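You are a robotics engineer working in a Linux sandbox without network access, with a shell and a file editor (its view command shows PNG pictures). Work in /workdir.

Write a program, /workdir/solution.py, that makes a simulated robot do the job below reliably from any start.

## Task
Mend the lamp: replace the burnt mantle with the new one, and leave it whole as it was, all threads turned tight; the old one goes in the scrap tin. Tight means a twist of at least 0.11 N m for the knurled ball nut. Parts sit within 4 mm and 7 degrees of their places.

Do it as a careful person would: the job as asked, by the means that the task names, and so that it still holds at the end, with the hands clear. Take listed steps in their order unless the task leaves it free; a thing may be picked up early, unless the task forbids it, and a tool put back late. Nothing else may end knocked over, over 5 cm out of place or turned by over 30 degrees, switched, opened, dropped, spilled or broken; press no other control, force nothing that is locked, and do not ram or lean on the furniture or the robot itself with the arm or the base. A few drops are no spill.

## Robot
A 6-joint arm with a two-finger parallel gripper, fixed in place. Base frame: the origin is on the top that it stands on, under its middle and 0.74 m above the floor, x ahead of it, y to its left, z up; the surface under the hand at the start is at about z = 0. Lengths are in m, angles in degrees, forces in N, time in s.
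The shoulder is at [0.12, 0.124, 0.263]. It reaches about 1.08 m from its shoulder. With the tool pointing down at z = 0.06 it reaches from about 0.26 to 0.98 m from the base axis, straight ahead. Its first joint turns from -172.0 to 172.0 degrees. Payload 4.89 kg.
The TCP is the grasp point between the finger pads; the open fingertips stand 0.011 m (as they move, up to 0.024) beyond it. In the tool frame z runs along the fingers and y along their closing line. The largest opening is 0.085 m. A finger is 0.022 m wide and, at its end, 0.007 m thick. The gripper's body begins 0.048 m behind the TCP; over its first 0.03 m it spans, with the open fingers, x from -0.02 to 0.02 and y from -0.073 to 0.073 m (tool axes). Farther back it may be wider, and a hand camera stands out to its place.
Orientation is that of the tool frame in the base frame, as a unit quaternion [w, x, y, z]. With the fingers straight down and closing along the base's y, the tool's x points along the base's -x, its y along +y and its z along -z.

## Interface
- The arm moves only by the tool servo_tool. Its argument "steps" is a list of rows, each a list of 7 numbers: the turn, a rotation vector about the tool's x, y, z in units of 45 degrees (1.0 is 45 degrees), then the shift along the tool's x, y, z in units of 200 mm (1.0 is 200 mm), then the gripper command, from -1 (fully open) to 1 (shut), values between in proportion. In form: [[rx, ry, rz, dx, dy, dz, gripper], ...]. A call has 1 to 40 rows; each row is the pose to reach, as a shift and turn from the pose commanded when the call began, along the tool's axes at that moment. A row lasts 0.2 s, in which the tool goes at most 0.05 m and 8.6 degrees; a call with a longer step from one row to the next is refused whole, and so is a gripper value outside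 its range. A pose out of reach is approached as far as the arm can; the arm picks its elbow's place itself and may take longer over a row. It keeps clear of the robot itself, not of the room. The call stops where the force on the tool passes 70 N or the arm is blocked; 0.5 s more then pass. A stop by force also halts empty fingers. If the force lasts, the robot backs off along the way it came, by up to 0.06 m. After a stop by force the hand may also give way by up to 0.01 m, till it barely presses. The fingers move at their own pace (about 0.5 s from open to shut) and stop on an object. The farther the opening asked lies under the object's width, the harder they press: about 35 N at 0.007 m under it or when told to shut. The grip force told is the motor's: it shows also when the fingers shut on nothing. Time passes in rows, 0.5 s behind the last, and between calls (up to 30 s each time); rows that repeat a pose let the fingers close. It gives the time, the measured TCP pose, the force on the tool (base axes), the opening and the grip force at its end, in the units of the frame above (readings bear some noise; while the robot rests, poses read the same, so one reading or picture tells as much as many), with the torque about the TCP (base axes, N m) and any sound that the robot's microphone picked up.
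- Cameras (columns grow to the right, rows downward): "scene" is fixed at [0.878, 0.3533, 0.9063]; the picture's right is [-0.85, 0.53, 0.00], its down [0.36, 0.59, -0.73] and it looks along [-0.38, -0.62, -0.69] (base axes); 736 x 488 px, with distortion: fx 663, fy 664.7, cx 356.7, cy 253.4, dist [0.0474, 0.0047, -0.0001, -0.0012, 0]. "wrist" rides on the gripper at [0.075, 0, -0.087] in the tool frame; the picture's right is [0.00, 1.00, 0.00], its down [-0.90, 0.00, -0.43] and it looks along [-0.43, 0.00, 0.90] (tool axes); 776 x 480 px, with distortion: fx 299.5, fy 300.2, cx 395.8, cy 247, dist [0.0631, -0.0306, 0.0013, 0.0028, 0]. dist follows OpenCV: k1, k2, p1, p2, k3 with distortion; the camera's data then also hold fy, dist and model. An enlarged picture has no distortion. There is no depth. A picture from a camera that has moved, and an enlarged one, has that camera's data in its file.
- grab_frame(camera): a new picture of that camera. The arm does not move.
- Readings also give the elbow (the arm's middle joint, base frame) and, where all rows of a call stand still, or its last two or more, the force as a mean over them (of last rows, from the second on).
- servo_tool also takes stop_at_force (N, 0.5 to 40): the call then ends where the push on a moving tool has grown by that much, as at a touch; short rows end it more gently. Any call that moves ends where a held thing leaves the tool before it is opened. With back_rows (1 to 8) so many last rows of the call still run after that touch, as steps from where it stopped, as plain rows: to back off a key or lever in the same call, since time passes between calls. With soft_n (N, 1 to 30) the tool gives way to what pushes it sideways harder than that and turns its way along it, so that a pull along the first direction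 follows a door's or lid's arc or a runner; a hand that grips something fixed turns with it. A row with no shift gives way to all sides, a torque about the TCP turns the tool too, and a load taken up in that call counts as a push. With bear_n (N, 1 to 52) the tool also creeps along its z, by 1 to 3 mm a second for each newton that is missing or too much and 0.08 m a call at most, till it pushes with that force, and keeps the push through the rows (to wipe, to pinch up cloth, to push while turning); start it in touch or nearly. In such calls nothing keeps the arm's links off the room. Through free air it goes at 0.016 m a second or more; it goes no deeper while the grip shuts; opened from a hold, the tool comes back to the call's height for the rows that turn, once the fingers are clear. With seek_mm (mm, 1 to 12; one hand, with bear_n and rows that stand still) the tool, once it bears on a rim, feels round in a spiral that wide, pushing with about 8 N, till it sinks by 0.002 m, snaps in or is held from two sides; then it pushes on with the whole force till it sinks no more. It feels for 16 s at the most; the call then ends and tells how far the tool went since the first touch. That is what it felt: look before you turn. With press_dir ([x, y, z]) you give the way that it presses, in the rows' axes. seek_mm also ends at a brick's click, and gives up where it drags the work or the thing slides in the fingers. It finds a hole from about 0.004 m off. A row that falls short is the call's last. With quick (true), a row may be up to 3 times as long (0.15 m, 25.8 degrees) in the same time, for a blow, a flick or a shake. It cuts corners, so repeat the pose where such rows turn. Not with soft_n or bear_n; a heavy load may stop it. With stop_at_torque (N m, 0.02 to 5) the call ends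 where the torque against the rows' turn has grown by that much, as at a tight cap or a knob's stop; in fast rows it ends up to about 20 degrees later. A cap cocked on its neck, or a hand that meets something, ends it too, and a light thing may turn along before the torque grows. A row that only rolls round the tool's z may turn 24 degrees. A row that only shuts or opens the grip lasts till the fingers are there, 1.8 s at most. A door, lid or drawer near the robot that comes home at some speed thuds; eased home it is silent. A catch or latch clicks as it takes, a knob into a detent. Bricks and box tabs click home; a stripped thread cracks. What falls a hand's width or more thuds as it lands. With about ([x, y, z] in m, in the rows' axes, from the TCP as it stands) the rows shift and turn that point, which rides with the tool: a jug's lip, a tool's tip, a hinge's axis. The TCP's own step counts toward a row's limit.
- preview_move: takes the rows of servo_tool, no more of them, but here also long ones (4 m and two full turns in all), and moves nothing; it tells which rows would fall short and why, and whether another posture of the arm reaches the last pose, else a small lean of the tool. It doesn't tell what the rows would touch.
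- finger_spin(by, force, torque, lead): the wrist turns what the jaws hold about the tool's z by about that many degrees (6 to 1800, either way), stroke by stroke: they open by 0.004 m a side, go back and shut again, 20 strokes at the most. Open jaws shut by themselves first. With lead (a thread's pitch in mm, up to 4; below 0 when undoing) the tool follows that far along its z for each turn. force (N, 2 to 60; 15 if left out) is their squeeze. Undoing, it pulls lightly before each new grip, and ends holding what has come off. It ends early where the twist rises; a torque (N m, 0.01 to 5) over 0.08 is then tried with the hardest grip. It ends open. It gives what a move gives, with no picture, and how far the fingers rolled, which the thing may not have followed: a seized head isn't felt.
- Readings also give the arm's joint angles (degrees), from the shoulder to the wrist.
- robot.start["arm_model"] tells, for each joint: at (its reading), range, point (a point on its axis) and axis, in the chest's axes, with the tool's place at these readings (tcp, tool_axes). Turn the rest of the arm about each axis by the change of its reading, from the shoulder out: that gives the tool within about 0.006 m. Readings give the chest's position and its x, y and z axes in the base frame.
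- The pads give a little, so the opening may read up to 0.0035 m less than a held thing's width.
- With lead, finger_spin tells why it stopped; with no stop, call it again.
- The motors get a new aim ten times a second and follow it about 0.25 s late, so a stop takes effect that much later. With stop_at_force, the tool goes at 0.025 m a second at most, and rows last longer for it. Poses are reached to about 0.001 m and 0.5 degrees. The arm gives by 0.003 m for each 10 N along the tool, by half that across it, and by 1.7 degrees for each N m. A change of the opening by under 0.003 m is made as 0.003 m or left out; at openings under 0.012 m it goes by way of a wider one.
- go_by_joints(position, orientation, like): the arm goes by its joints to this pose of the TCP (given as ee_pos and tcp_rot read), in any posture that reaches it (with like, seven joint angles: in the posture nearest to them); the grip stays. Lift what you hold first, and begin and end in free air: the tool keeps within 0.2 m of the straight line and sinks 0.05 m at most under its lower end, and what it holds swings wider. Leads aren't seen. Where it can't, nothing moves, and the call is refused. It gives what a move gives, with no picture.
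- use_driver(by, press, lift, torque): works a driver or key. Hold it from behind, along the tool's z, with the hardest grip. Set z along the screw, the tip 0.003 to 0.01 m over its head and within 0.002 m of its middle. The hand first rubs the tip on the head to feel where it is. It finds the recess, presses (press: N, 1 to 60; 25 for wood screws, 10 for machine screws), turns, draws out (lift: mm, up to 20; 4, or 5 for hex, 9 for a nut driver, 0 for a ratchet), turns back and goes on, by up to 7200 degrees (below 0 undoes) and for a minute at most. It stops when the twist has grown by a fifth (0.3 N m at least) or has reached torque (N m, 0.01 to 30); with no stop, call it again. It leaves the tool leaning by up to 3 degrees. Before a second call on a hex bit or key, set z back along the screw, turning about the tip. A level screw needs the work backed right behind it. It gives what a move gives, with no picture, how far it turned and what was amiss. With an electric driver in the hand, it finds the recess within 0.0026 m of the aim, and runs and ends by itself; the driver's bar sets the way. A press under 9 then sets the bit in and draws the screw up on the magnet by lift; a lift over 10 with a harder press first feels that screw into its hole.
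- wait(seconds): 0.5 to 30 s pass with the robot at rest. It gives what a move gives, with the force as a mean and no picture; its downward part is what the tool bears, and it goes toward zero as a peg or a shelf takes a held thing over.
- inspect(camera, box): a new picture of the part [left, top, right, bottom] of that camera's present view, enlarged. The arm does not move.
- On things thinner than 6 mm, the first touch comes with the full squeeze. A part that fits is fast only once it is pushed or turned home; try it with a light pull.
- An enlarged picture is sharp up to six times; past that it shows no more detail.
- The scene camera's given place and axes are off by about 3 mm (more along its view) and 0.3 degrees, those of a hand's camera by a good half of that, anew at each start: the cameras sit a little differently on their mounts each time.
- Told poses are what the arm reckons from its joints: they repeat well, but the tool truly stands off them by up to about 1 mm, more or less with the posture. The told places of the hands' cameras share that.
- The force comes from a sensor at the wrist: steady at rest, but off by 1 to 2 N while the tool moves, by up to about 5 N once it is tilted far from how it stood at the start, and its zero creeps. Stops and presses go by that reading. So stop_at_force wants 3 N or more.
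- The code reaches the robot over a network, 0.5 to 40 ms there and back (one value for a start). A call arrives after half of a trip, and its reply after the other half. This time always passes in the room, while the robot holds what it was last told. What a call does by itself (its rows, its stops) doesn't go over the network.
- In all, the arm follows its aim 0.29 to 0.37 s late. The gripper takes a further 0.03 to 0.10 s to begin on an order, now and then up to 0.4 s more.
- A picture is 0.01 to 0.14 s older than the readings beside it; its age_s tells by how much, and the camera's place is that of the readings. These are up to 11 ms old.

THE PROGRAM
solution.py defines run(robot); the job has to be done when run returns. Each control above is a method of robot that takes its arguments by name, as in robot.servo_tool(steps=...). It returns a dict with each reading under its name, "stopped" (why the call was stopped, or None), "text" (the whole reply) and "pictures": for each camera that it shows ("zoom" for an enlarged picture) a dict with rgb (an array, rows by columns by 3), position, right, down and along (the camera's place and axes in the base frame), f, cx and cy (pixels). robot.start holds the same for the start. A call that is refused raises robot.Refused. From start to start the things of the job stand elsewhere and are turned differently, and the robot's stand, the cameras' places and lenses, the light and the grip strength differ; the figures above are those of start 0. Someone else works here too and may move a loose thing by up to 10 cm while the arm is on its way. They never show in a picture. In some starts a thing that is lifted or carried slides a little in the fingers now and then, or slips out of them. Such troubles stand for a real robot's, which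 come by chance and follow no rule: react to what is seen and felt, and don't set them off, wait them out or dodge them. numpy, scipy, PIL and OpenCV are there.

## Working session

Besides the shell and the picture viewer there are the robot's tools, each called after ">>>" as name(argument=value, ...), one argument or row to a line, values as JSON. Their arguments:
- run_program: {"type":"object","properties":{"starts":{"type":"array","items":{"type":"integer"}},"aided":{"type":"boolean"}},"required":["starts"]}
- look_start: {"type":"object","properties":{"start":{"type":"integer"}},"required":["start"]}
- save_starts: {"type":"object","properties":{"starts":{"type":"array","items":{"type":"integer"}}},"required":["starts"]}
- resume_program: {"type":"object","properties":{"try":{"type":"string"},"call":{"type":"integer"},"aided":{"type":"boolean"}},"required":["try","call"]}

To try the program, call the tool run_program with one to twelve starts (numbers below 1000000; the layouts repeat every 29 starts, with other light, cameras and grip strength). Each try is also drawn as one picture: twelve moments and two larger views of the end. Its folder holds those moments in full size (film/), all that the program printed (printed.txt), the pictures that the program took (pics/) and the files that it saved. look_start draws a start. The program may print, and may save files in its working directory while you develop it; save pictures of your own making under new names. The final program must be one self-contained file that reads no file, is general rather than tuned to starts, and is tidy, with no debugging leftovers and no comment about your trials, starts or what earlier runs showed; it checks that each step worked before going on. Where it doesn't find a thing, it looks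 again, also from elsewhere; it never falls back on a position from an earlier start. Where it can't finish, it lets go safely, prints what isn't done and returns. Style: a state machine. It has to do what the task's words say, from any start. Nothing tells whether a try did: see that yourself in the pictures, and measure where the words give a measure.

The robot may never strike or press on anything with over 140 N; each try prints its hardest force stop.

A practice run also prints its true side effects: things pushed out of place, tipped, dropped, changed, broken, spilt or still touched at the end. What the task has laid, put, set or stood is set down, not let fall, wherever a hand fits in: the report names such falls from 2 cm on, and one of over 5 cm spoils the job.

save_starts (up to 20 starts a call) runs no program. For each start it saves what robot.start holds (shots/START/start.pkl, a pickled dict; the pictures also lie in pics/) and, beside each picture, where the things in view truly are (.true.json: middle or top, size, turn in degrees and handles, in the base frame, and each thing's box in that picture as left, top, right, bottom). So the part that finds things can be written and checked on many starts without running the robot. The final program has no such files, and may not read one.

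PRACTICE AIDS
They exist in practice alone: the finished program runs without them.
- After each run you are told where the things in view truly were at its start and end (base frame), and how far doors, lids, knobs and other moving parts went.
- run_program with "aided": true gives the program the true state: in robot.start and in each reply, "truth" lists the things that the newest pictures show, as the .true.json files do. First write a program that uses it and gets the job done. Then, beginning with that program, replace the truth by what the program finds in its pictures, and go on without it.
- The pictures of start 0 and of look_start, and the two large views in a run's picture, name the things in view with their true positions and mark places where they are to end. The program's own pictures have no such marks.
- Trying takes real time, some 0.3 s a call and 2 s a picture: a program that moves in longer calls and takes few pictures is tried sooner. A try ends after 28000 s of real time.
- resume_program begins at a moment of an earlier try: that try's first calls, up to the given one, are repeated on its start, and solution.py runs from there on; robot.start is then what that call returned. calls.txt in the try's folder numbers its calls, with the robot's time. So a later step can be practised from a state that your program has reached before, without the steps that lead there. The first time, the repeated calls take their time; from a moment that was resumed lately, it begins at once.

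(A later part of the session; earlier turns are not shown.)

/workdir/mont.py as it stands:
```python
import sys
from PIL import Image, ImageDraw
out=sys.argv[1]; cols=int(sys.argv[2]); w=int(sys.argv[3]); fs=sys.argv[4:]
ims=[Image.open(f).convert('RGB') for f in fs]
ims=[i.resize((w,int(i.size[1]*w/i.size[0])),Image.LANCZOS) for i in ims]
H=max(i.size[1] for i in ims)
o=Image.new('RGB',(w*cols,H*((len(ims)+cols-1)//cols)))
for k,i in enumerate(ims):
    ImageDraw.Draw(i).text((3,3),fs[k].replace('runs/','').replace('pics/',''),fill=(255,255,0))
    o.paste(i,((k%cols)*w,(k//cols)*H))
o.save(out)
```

```bash
cd /workdir && sed -n 1120,1660p solution.py
```

```text
        """Grip the part and lift it clear of what guides it."""
        arm, part, foot = self.arm, self.part, self.foot
        heading = self.stance(part, foot)
        if heading is None:
            raise Setback("the arm has no room to get at it")
        arm.set_jaws(part.opening)
        arm.go(part.grip_place(foot, heading), heading, part.tilt)
        arm.grasp(part)
        arm.hold, start, self.slipped = Hold(part, arm, foot), arm.place, False
        self.homes.setdefault(part, heading)
        self.note_turn(part, -heading)
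        lift = 0.01 if part in self.places else part.entry - part.seat + 0.01
        if arm.move(start + UP * lift, step=0.003, force=8 + max(arm.reading["contact_force"][2], 0)):
            arm.move(start, step=0.003, force=8)
            self.let_go()
            raise Setback("it sticks")
        arm.rise()
        return {Site.TABLE: State.PARK, Site.TIN: State.DISCARD, Site.LAMP: State.SEAT}[self.goal]

    def right(self):
        """Take up a part that has fallen over, so that parking it turns it upright or towards that."""
        arm, part, obstacles = self.arm, self.part, self.obstacles((self.part,))
        ways = Righting.ways(part, self.lie)
        way = self.roomiest(ways, [way.pose for way in ways], [0.06 * (way.angle == 0) for way in ways],
                            obstacles, -0.003 if part.small else -0.04)
        if way is None and part.small:
            return State.NUDGE
        if way is None:
            raise Setback("the arm has no room to get at it")
        arm.set_jaws(way.jaws.opening)
        arm.go(way.approach, way.heading, way.tilt)
        if arm.move(way.place, step=0.003, force=4) and np.linalg.norm(arm.place - way.place) > 0.005:
            arm.bumps.append((way.place, way.heading))
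            arm.move(way.approach, step=0.005)
            raise Setback("something is in the hand's way")
        arm.grasp(way.jaws)
        arm.hold = Hold(part, arm, way.foot, way.axes, way.jaws)
        arm.rise()
        return State.PARK

    def nudge(self):
        """With shut fingers, push a small fallen part out from where it can't be gripped."""
        arm, part, lengthwise = self.arm, self.part, angle_of(self.lie.axes[:, 2])
        room, shoves, poses, costs = self.table.room()[1], [], [], []
        for by, side, tilt in product(range(0, 360, 30), (-90, 90), (-25, 0, 25)):
            way, heading = bearing(lengthwise + by), lengthwise + by + side
            tip = self.foot - way * (part.height / 2 + 0.018) + UP * (0.004 + 0.011 * abs(bearing(tilt)[1]))
            poses.append((tip - tool_axes(heading, tilt)[:, 2] * tip_reach(0.0), heading, tilt))
            shoves.append((poses[-1], way * SHOVE))
            end = np.argmin(apart(self.table.cells, self.foot + way * SHOVE))
            costs.append(0.01 * abs(bearing(by)[1]) - 0.2 * min(room.flat[end], 0.06))
        shove = self.roomiest(shoves, poses, costs, self.obstacles((part,)))
        if shove is None:
            raise Setback("the arm has no room to get at it")
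        arm.set_jaws(0.0)
        arm.go(*shove[0])
        start = arm.place
        arm.move(start + shove[1], step=0.003, force=4)
        self.places[part] = at_height(self.foot + arm.place - start, 0.0)
        arm.rise()
        return State.LOCATE

    def turn_over(self):
        """Pinch an upturned part by its brim from aslant, roll the hand over and lay the part down."""
        arm, part, tilt = self.arm, self.part, -60
        gap, depth, height = PINCHES[part]
        poses = [(self.foot + bearing(heading) * (part.radius - depth) + UP * height
                  - tool_axes(heading, tilt)[:, 2] * tip_reach(gap), heading, tilt)
                 for heading in range(0, 360, 15)]
        poses = [pose for pose in poses if abs(abs(Posture(*pose).roll[0]) - 90) > 15]
        pose = self.roomiest(poses, poses, 0.0, self.obstacles((part,)), 0.04)
        if pose is None:
            return State.RIGHT
        brim, heading, _ = pose
        out, high = bearing(heading), at_height(brim, OVER_ALL + part.radius)
        arm.set_jaws(gap)
        arm.go(high, heading, tilt)
        plain = arm.roll_joint
        try:
            arm.roll_to(plain - 90)     # tries the turn while the hand is empty
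            arm.roll_to(plain + 90)
            if arm.glide(brim + out * 0.035 + UP * 0.02, force=6):
                raise Setback("something is in the hand's way")
            if arm.glide(brim + out * 0.035, force=3):
                brim = at_height(brim, arm.place[2] + 0.001)
            arm.glide(brim, force=6)
            arm.set_jaws(0.0)
            if arm.glide(high, force=15) or arm.reading["width"] < 0.0008:
                raise Setback("the jaws did not hold its brim")
            arm.roll_to(plain - 90, pace=9.0)
            arm.glide(brim + UP * part.radius, force=6)
            arm.glide(brim, force=3)
            arm.set_jaws(gap)
            arm.glide(brim + out * 0.015, force=6)
            arm.glide(arm.place + out * 0.045, force=6)
        except Setback:
            arm.bumps.append((brim, heading))
            raise
        finally:
            arm.set_jaws(gap)
            arm.glide(high, force=15)
            arm.roll_to(plain)
        return State.LOCATE

    def park(self):
        """Stand the held part on a free patch of the table."""
        part = self.arm.hold.part
        foot, heading = self.parking_place(part)
        try:
            self.set_down(foot, heading)
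        except Setback:
            self.table.forbid(foot)
            raise
        self.places[part] = foot
        view = self.overview(foot, heading)
        self.table.add(view)
        there = spot(view, part, foot, 0.01, rough=True) is not None
        return State.NEXT_ORDER if there and self.goal is Site.TABLE and not self.slipped else State.LOCATE

    def discard(self):
        """Stand the burnt mantle in the tin."""
        tin = self.see_on_table(TIN)
        if tin is None:
            raise Setback("the scrap tin is nowhere to be seen")
        self.places[TIN] = tin
        self.set_down(tin + UP * TIN_FLOOR, self.arm.heading)
        self.places[BURNT] = tin
        view = self.table_view(TIN, tin)
        tin = spot(view, TIN, tin, 0.03)
        if tin is not None:
            patches = grid_round(tin + UP * 0.025, 0.021, 0.003)[..., None, :] + RING[::9] * 0.007
            if view.share("black", patches).max() > 0.9:
                return State.NEXT_ORDER
        return State.LOCATE

    def seat(self):
        """Look at the lamp and the hold, and lower the part to its seat."""
        arm, part = self.arm, self.part
        self.places.pop(part, None)
        view = self.see_lamp()
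        if part is NEW and not self.note_peg(view, PEG):
            raise Setback("the bare peg is not to be seen")
        heading, hold = self.lamp_heading(), arm.hold
        if not hold.is_sound:
            raise Setback("it has slid too far in the fingers")
        tilt = 0.0 if part is NUT else hold.upright_tilt
        if not self.lower_in(self.lamp + (self.peg if part is NEW else 0), heading, tilt):
            hold.misses += 1
            if hold.misses == 3:
                raise Setback("it does not go down to its seat")
            arm.rise()
            return State.SEAT
        if part is NUT:
            return State.SCREW
        self.let_go()
        return State.LOCATE

    def screw(self):
        """Run the nut down stroke by stroke and turn it tight."""
        arm, lead = self.arm, PITCH * STROKE / 360
        foot = at_height(self.lamp, (arm.place + arm.axes @ arm.hold.offset if arm.hold else self.foot)[2])
        for _ in range(9):
            hold = arm.hold
            if not hold:
                self.take_nut(foot, -STROKE / 2)
            pace = 9.0 if hold or foot[2] < NUT.seat + 2 * PITCH else 18.0
            before = arm.roll_joint
            stopped = arm.roll(STROKE, lead + (0.0005 if hold else 0.0), pace, stop_at_torque=0.07)
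            foot[2] = max(foot[2] - PITCH * (arm.roll_joint - before) / 360, NUT.seat)
            if hold and self.comes_free():
                raise Setback("the thread did not take")
            arm.hold = None
            twist = self.tighten(foot) if stopped and foot[2] < NUT.seat + 2.5 * PITCH else 0.0
            if twist > ENOUGH:
                print(f"The ball nut is turned tight with {twist:.2f} N m.")
                self.tight = True
                arm.release(NUT)
                arm.rise()
                return State.LOCATE
        raise Setback("it does not come tight")

    def next_order(self):
        part, site = self.orders.pop(0)
        print(f"The {part.name} is {site.value}.")
        self.states_left, self.slipped, self.arm.berth = STATES_PER_ORDER, False, BERTH
        return State.LOCATE if self.orders else State.WITHDRAW

    def recover(self):
        """Get the hand clear; a part that it still holds is stood on the table to be taken anew."""
        arm, self.trust = self.arm, 0.0
        if not arm.hold:
            arm.loosen(self.part)
        arm.rise()
        if TIN not in self.places:
            return State.FIND_LAMP
        return State.PARK if arm.hold else State.LOCATE

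    def give_up(self):
        if self.arm.hold:
            self.set_down(*self.parking_place(self.arm.hold.part))
        return State.WITHDRAW

    def withdraw(self):
        arm = self.arm
        if arm.hold:
            arm.move(at_height(arm.place, 0.02), step=0.003, force=4)
            self.let_go()
        arm.loosen(self.part)
        arm.rise(0.38)
        return State.END

    # -- looking

    def map_table(self):
        self.table = Table(self.lamp)
        for view in self.views:
            self.table.add(view)
        self.arm.wall = self.table.wall()

    def overview(self, point, heading):
        self.arm.go(*self.arm.viewpoint(point, SURVEY_HEIGHT, heading))
        return self.arm.look()

    def lamp_view(self, heading):
        arm = self.arm
        tilt = arm.hold.part.tilt if arm.hold else 0.0
        level = 0.19 if HOOD not in self.places and not (arm.hold and self.part is HOOD) else 0.14
        arm.go(*arm.viewpoint(self.lamp + UP * level, arm.travel_height, heading, tilt))
        return arm.look(np.concatenate([self.lamp + RING * 0.078 + UP * z for z in (0.1, level)]
                                       + [self.lamp + RING * 0.015 + UP * 0.25]))

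    def table_view(self, thing, foot):
        """An enlarged view of a thing on the table, from low down where the arm has room."""
        arm, part = self.arm, self.part
        heading = self.stance(part, foot, thing)
        heading, middle = arm.heading if heading is None else heading, foot + UP * thing.height * 0.7
        pose = arm.viewpoint(middle, thing.height + (0.11 if arm.hold else 0.075), heading, part.tilt)
        if thing is GLOBE or self.arm_room(*pose, self.obstacles((part, thing)))[0] < 0.015:
            pose = arm.viewpoint(middle, arm.travel_height, heading)
        arm.go(*pose)
        return arm.look(middle + RING * (thing.radius + 0.035))

    def sides(self, point):
        return [angle_of(point) + side for side in (90, -90, 10, 150)]

    def search(self, thing):
        """The rough place of the new mantle or the tin, with more views if those at hand don't show it."""
        for heading in self.sides(self.lamp):
            guesses = colour_guesses(self.views, thing, self.lamp, 0.55)
            for guess in guesses:
                if apart(guess, self.lamp) > 0.07 and self.table.is_amid(guess, thing.radius + 0.04):
                    return guess
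            self.views.append(self.overview(self.lamp + bearing(heading) * 0.22, heading + 180))
            self.table.add(self.views[-1])
        raise Setback(f"the {thing.name} is nowhere to be seen")

    def see_on_table(self, thing):
        """The foot of a thing that stands on the table, from close by; None if it is not found."""
        for guess in self.leads(thing):
            for _ in range(3):
                foot = self.recognise(self.table_view(thing, guess), thing, guess)
                if foot is None:
                    break
                if apart(foot, guess) < 0.018:
                    return foot
                guess = foot
        return None

    def leads(self, thing):
        """Places worth a close look: where the thing was left, then where it shows from all round."""
        arm = self.arm
        last = at_height(self.places.get(thing, arm.place), 0.0)
        if thing in self.places and not (self.slipped and thing is self.part and not arm.hold):
            yield last
        span = 0.4 if self.upset and thing is not TIN else 0.2
        aims = [(last + bearing(heading) * span / 2, heading + 180) for heading in self.sides(last)]
        for point, heading in [(last, arm.heading)] + aims:
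            view = self.overview(point, heading)
            self.table.add(view)
            guesses = guesses_for(view, thing, last, span)
            if thing in FALLEN:
                guesses = guesses_for(view, FALLEN[thing].patch, last, span) + guesses
            others = [self.lamp] + [foot for other, foot in self.places.items()
                                    if other is not thing and {thing, other} != {BURNT, TIN}]
            for guess in guesses:
                if apart(others, guess).min() > 0.02 and apart(guess, self.lamp) > 0.06:
                    others.append(guess)
                    view = arm.look(guess + UP * thing.height * 0.7 + RING * (thing.radius + 0.035))
                    foot = self.recognise(view, thing, guess)
                    if foot is not None:
                        yield foot
                        break

    def recognise(self, view, thing, guess):
        """The place of the thing near guess, or None; notes how it lies if it has fallen over."""
        foot, self.lie = spot(view, thing, guess, 0.03), None
        if thing in FALLEN and (foot is None or self.upset):
            matches = standing(view, thing, guess, 0.03) + lying(view, thing, guess, 0.03)
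            match = best_match(view, thing, matches)
            if match and match.lean > 20:
                foot, self.lie = at_height(match.place + match.axes[:, 2] * thing.height / 2, 0.0), match
        return foot

    def see_lamp(self):
        """A close view of the lamp, which is looked for if it has been moved."""
        arm = self.arm
        for heading in [None] + ([arm.heading] if arm.hold else self.sides(self.lamp)):
            if heading is None or self.note_lamp(self.overview(self.lamp + UP * 0.15, heading), 0.15, 0.01):
                view = self.lamp_view(self.lamp_heading())
                seen = self.note_lamp(view, 0.025, 0.1 if arm.hold else 1.0)
                if seen or (arm.hold and heading is not None):
                    return view
        raise Setback("the lamp is nowhere to be seen")

    def note_lamp(self, view, span, weight):
        """Find the lamp within span, and weigh that against earlier sightings unless it has moved."""
        matches = []
        for form in (CLOSED_LAMP, OPEN_LAMP):
            guesses = ring_guesses(view, form, self.lamp, span, 8)
            fits = [fit(view, form.outlines, guess, reach=0.0012) for guess in [self.lamp] + guesses]
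            matches += [best_match(view, form, fits[:1], 0.55), best_match(view, form, fits[1:], 0.7)]
        match = max(filter(None, matches), key=lambda match: match.support, default=None)
        if match:
            self.trust = weight + (self.trust / 2 if apart(match.place, self.lamp) < 0.003 else 0.0)
            self.lamp = self.lamp + (at_height(match.place, 0.0) - self.lamp) * weight / self.trust
        return match is not None

    def note_peg(self, view, thing, z=0.0):
        """Find the peg that is bare or bears this thing; tells whether there is one."""
        feet = self.lamp + RING * PEG_OUT + UP * z
        shares = view.share(thing.colour, feet[:, None] + thing.core)
        shares = ndimage.uniform_filter1d(shares, 7, mode="wrap")
        guesses = feet.take(np.argmax(shares) + np.arange(-3, 4), axis=0, mode="wrap")
        match = best_match(view, thing, [fit(view, thing.outlines, guess, reach=0.0015) for guess in guesses])
        if match:
            self.peg = at_height(match.place - self.lamp, 0.0)
        return match is not None

    def see_on_lamp(self, part):
        """The foot of a part that is on the lamp, seated or not; None if it is not there."""
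        view = self.see_lamp()
        if part is BURNT:
            return self.lamp + self.peg + UP * part.seat if self.note_peg(view, part, part.seat) else None
        if part is NEW:
            matches = [fit(view, part.outlines, self.lamp + self.peg + UP * part.seat, reach=0.002)]
        else:
            across = 0.0004 if part is NUT else 0.003
            shift = (across, across, 0.003)
            matches = [fit(view, part.outlines, self.lamp + UP * z, reach=0.002, shift=shift)
                       for z in np.arange(part.seat, part.entry + 0.004, 0.004)]
        match = best_match(view, part, matches)
        return match and match.place

    # -- planning

    def obstacles(self, without):
        """Points on all that stands about, but for these things."""
        things = dict(self.places)
        known = [OWN_STAND, (self.lamp, HOOD.radius)]
        known += [(foot, thing.radius) for thing, foot in things.items()]
        points = [self.table.clutter(known, self.arm.wall)]
        if OPEN_LAMP not in without:
            points += [self.lamp + RING[::3] * radius + UP * z for radius, z in LAMP_BULK]
            things = {part: self.lamp + UP * part.seat for part in (GLOBE, HOOD, COVER, NUT)} | things
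        for thing, foot in things.items():
            if thing not in without:
                points += [foot + RING[::3] * thing.radius + UP * z
                           for z in np.arange(thing.height, 0, -0.03)]
        return cKDTree(np.concatenate(points))

    def arm_room(self, places, heading, tilt, obstacles):
        """The room left round the arm when it has come down on these places; -1 if it can't."""
        low, high = (self.arm.posture(poses, heading, tilt)
                     for poses in (places, places * [1, 1, 0] + UP * (OVER_ALL + self.part.grip[2])))
        gaps = (obstacles.query(low.centres, distance_upper_bound=0.14)[0] - low.radii).min(axis=1)
        room = np.minimum(np.minimum(gaps, low.wall_gap), 0.07 - low.cramp / 2)
        return np.where(low.sound & high.sound, room, -1.0)

    def roomiest(self, choices, poses, costs, obstacles, least=-0.04):
        """The choice whose pose has the most room for its cost, or None if none has enough."""
        arm = self.arm
        room = np.array([self.arm_room(*pose, obstacles)[0] for pose in poses])
        bumps = np.array([sum(apart(place, pose[0]) < 0.06 and abs(wrap(heading - pose[1])) < 25
                              for place, heading in arm.bumps) for pose in poses])
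        room = room - 0.03 * bumps
        best = [k for k in np.argsort(costs - room) if room[k] > least]
        clear = (k for k in best if not arm.meets_itself(*poses[k]))
        return choices[next(clear, best[0])] if best else None

    def stance(self, part, foot, site=None):
        """The heading at which the arm has room to hold the part at this foot; None if there is none.

        Mantles on the lamp are held from outside; other parts go back the way round that they were.
        """
        arm, on_lamp = self.arm, apart(foot, self.lamp) < 0.04
        wanted, turns = arm.heading, np.arange(-180, 180, 15)
        costs = 0.00005 * np.abs(turns)
        if on_lamp and part in (BURNT, NEW):
            wanted, turns = angle_of(self.lamp - foot), np.arange(-16, 17, 4)
            costs = 0.0005 * np.abs(turns)
        elif part in self.turned and part in self.homes:
            wanted = -self.turned[part] if arm.hold else self.homes[part] + self.turned[part]
            costs = costs + 0.04 * (turns != 0)
        poses = [(part.grip_place(foot, heading), heading, part.tilt) for heading in wanted + turns]
        return self.roomiest(wanted + turns, poses, costs,
                             self.obstacles((part, site, OPEN_LAMP if on_lamp else None)))

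    def lamp_heading(self):
        arm, part = self.arm, self.part
        if not arm.hold:
            return arm.heading
        if part is NUT:
            return self.wound_heading(-STROKE / 2)
        heading = self.stance(part, self.lamp + (self.peg if part is NEW else 0) + UP * part.seat)
        if heading is None:
            raise Setback("the arm has no room at the lamp")
        return heading

    def wound_heading(self, roll):
        return Posture(self.lamp + UP * 0.26, 0.0, 0.0).roll[0] - roll

    def parking_place(self, part):
        """A foot and heading near the hand with free table round the part and room for the arm."""
        feet = self.table.cells[::2, ::2].reshape(-1, 3)
        ever, of_late = (room[::2, ::2].ravel() - part.radius for room in self.table.room())
        others = {**self.places, CLOSED_LAMP: self.lamp}
        gap = np.min([apart(feet, foot) - thing.radius - part.radius
                      for thing, foot in others.items() if thing is not part], axis=0)
        awkward = (np.maximum(np.abs(apart(feet, [0, 0]) - 0.61) - 0.13, 0)
                   + np.maximum(0.25 - self.arm.wall.gap(feet), 0) / 2)
        merit = (np.minimum(gap, 0.1) + np.minimum(ever, 0.08) + np.minimum(of_late, 0.03)
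                 - 0.25 * apart(feet, self.arm.place) - awkward)
        merit[(ever < 0.025) | (gap < 0.035)] = -np.inf
        chosen = np.argsort(-merit)[:300]
        obstacles, turns, hold = self.obstacles((part,)), np.arange(-180, 180, 30), self.arm.hold
        scores = np.array([merit[chosen] - 0.0001 * abs(by)
                           + 2 * self.arm_room(*hold.pose_for(feet[chosen], self.arm.heading + by), obstacles)
                           for by in turns])
        k, n = np.unravel_index(np.argmax(scores), scores.shape)
        if scores[k, n] < -1:
            raise Setback("there is no free place on the table")
        return feet[chosen[n]], self.arm.heading + turns[k]

    # -- handling

    def note_loss(self):
        """A part that has left the fingers is to be looked for beneath them."""
        arm = self.arm
        if arm.hold and not arm.grips(arm.hold.jaws):
            part, foot = arm.hold.part, at_height(arm.place + arm.axes @ arm.hold.offset, 0.0)
            self.note_turn(part, arm.heading)
            self.places[part], arm.hold = foot, None
            self.slipped = self.upset = True
            if apart(foot, self.lamp) < 0.04:
                del self.places[part]

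    def note_turn(self, part, degrees):
        if part in self.turned:
            self.turned[part] += degrees

    def let_go(self):
        arm, hold = self.arm, self.arm.hold
        self.note_turn(hold.part, arm.heading)
        arm.release(hold.jaws)
        arm.rise(arm.place[2] + 0.07 if arm.place[2] < 0.12 else None)

    def set_down(self, foot, heading):
        """Lower the held part till it stands, and let go of it."""
        arm = self.arm
        place, heading, tilt = arm.hold.pose_for(foot, heading)
        arm.go(place + UP * 0.025, heading, tilt)
        if not arm.move(place - UP * 0.007, step=0.002, force=3):
            raise Setback("nothing bears it there")
        if arm.place[2] > place[2] + 0.013 and not arm.hold.balks:
            arm.hold.balks += 1
            raise Setback("something is in its way there")
        self.let_go()

    def lower_in(self, centre, heading, tilt):
        """Lower the held part over its rod or peg or into its tray; tells whether it went down.

        After each miss it feels round for the way more widely.
        """
        arm, part = self.arm, self.arm.hold.part
        seated = at_height(centre, part.seat) - tool_axes(heading, tilt) @ arm.hold.offset
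        depth = part.entry - part.seat
        arm.go(seated + UP * (depth + 0.014), heading, tilt)
        for poke in POKES[:1 + 6 * arm.hold.misses]:
            place = seated + facing(heading) @ poke * (0.003 if part is GLOBE else 0.0015)
            arm.move(place + UP * (depth + 0.008), heading, tilt)
            free = arm.feel("contact_force", 2)
            for _ in range(4):
                touched = arm.move(place - UP * 0.004, step=0.001 if part is NUT else 0.0015, force=4)
                gap = arm.place[2] - seated[2]
                if not touched:
                    raise Setback("nothing bears it on the lamp")
                if gap < 0.002 or (part is NUT and gap < depth + 0.002):
                    return True
                if gap > depth - 0.0005:
                    break
                push = (arm.feel("contact_force", 2) - free) * [1, 1, 0]
                place = place + push / max(np.linalg.norm(push), 1.0) * 0.0005
                arm.move(at_height(place, arm.place[2] + 0.0005))
            if gap < 0.4 * depth:
                return True
            arm.move(at_height(place, seated[2] + depth + 0.008), step=0.005)
        return False

    def take_nut(self, foot, roll):
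        """Grip the nut on the lamp anew, with the roll joint wound to this angle."""
        arm, heading = self.arm, self.wound_heading(roll)
        arm.set_jaws(NUT.opening)
        place = NUT.grip_place(foot, heading)
        if apart(arm.place, place) < 0.005:
            arm.roll_to(roll)
            arm.move(place, heading, 0.0)
        else:
            arm.go(place, heading)
        arm.grasp(NUT)

    def comes_free(self):
        return not self.arm.move(self.arm.place + UP * 0.005, step=0.0006, force=3)

    def tighten(self, foot):
        """Turn the nut on by small steps while bearing down on it; gives the twist that it has borne."""
        arm = self.arm
        arm.set_jaws(NUT.opening)
        zero, twists, borne = arm.feel("torque", 4)[2], [0.0, 0.0], 0.0
        self.take_nut(foot, 0.0)
        arm.roll(0.0, 0.0015)
        for _ in range(20):
            arm.roll(2.5)
            twists.append(arm.reading["torque"][2] - zero)
            borne = max(borne, np.mean(twists[-3:]), twists[-1] - TWIST_NOISE)
            if borne > TIGHT:
                break
        return borne


def run(robot):
    Job(robot).run()
```

```bash
cd /workdir && /usr/bin/env python3 mont.py /tmp/tin134.png 2 600 runs/033_start134/pics/171_zoom.png runs/033_start134/pics/186_zoom.png runs/033_start134/pics/198_zoom.png runs/033_start134/pics/204_zoom.png; ls -la /tmp/tin134.png; ls runs/033_start134; sed -n 180,206p runs/033_start134/calls.txt | cut -c1-200
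```

```text
-rw-r--r-- 1 agent agent 1213225 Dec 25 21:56 /tmp/tin134.png
calls.txt
film
film.png
pics
printed.txt
solution.py
180 359.7 s inspect
181 360.0 s preview_move
182 361.1 s servo_tool
183 368.0 s servo_tool
184 369.0 s servo_tool
185 370.1 s servo_tool
186 370.9 s servo_tool
187 371.8 s servo_tool
188 375.5 s servo_tool
189 376.8 s servo_tool
190 378.8 s servo_tool
191 380.1 s servo_tool
192 381.1 s servo_tool
193 381.1 s inspect
194 381.6 s preview_move
195 383.9 s servo_tool
196 384.9 s servo_tool
197 384.9 s inspect
198 386.8 s servo_tool
199 387.8 s servo_tool
200 387.8 s grab_frame
201 389.3 s inspect
202 389.5 s preview_move
203 391.4 s servo_tool
204 392.4 s servo_tool
205 392.5 s inspect
206 392.7 s preview_move
```

View /tmp/tin134.png

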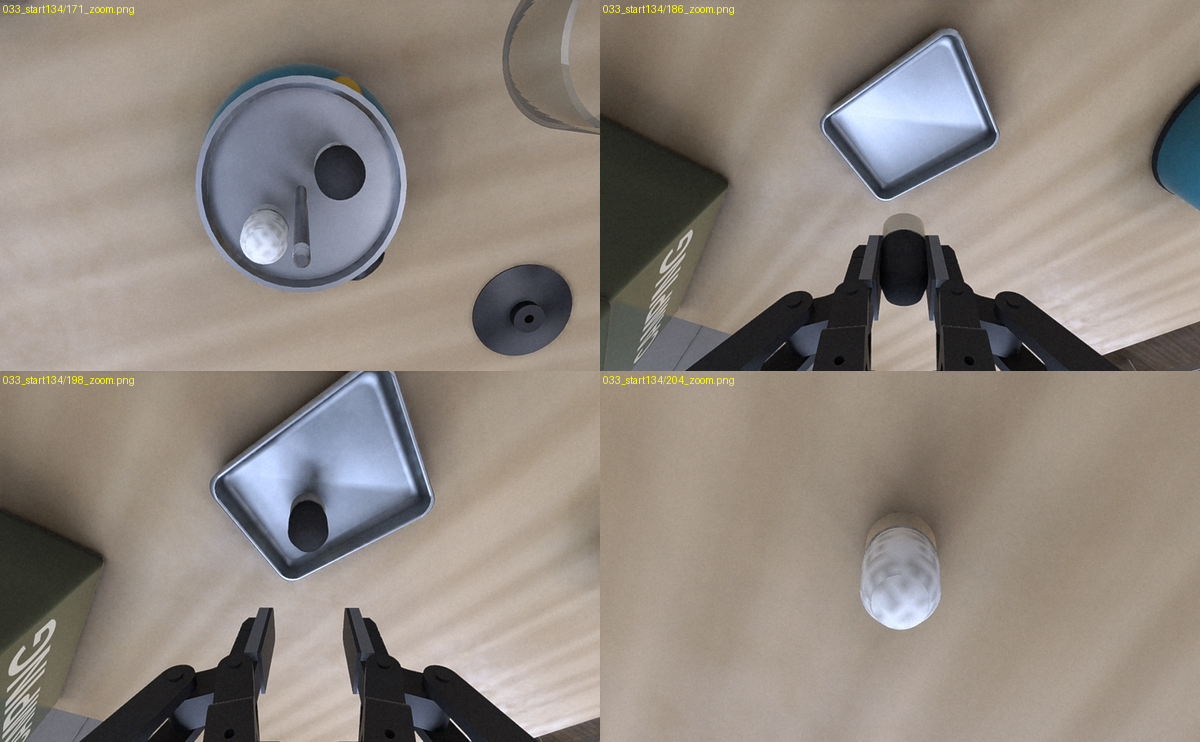

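```bash
cd /workdir && python3 -m py_compile solution.py && echo compiles; grep -nE "open\(|pickle|imwrite|imread|np\.(load|save)|truth|import os|TODO|debug" solution.py; for d in runs/033_start*; do cmp -s $d/solution.py solution.py && s=same || s=DIFFERENT; echo "$d $s | $(grep -E 'tight with' $d/printed.txt | grep -oE '[0-9.]+ N m' | tr '\n' ' ')| $(tail -1 $d/printed.txt | cut -c1-20) | $(grep -E '^[A-Z_]+,|Not done' $d/printed.txt | tr '\n' ';')"; done
```

```text
compiles
runs/033_start134 same | 0.19 N m | The lamp is mended a | PICK, rain cover: it left the fingers;
runs/033_start135 same | 0.17 N m | The lamp is mended a | PICK, rain cover: the jaws did not close on the rain cover;
runs/033_start136 same | 0.17 N m | The lamp is mended a | 
runs/033_start137 same | 0.18 N m | The lamp is mended a | 
runs/033_start138 same | 0.17 N m | The lamp is mended a | 
runs/033_start139 same | 0.17 N m | The lamp is mended a | 
runs/033_start140 same | 0.16 N m | The lamp is mended a | PICK, ball nut: the jaws did not close on the ball nut;
runs/033_start141 same | 0.18 N m | The lamp is mended a | 
runs/033_start142 same | 0.17 N m | The lamp is mended a | 
runs/033_start143 same | 0.18 N m | The lamp is mended a | 
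runs/033_start144 same | 0.17 N m | The lamp is mended a | 
runs/033_start145 same | 0.18 N m | The lamp is mended a | 
```

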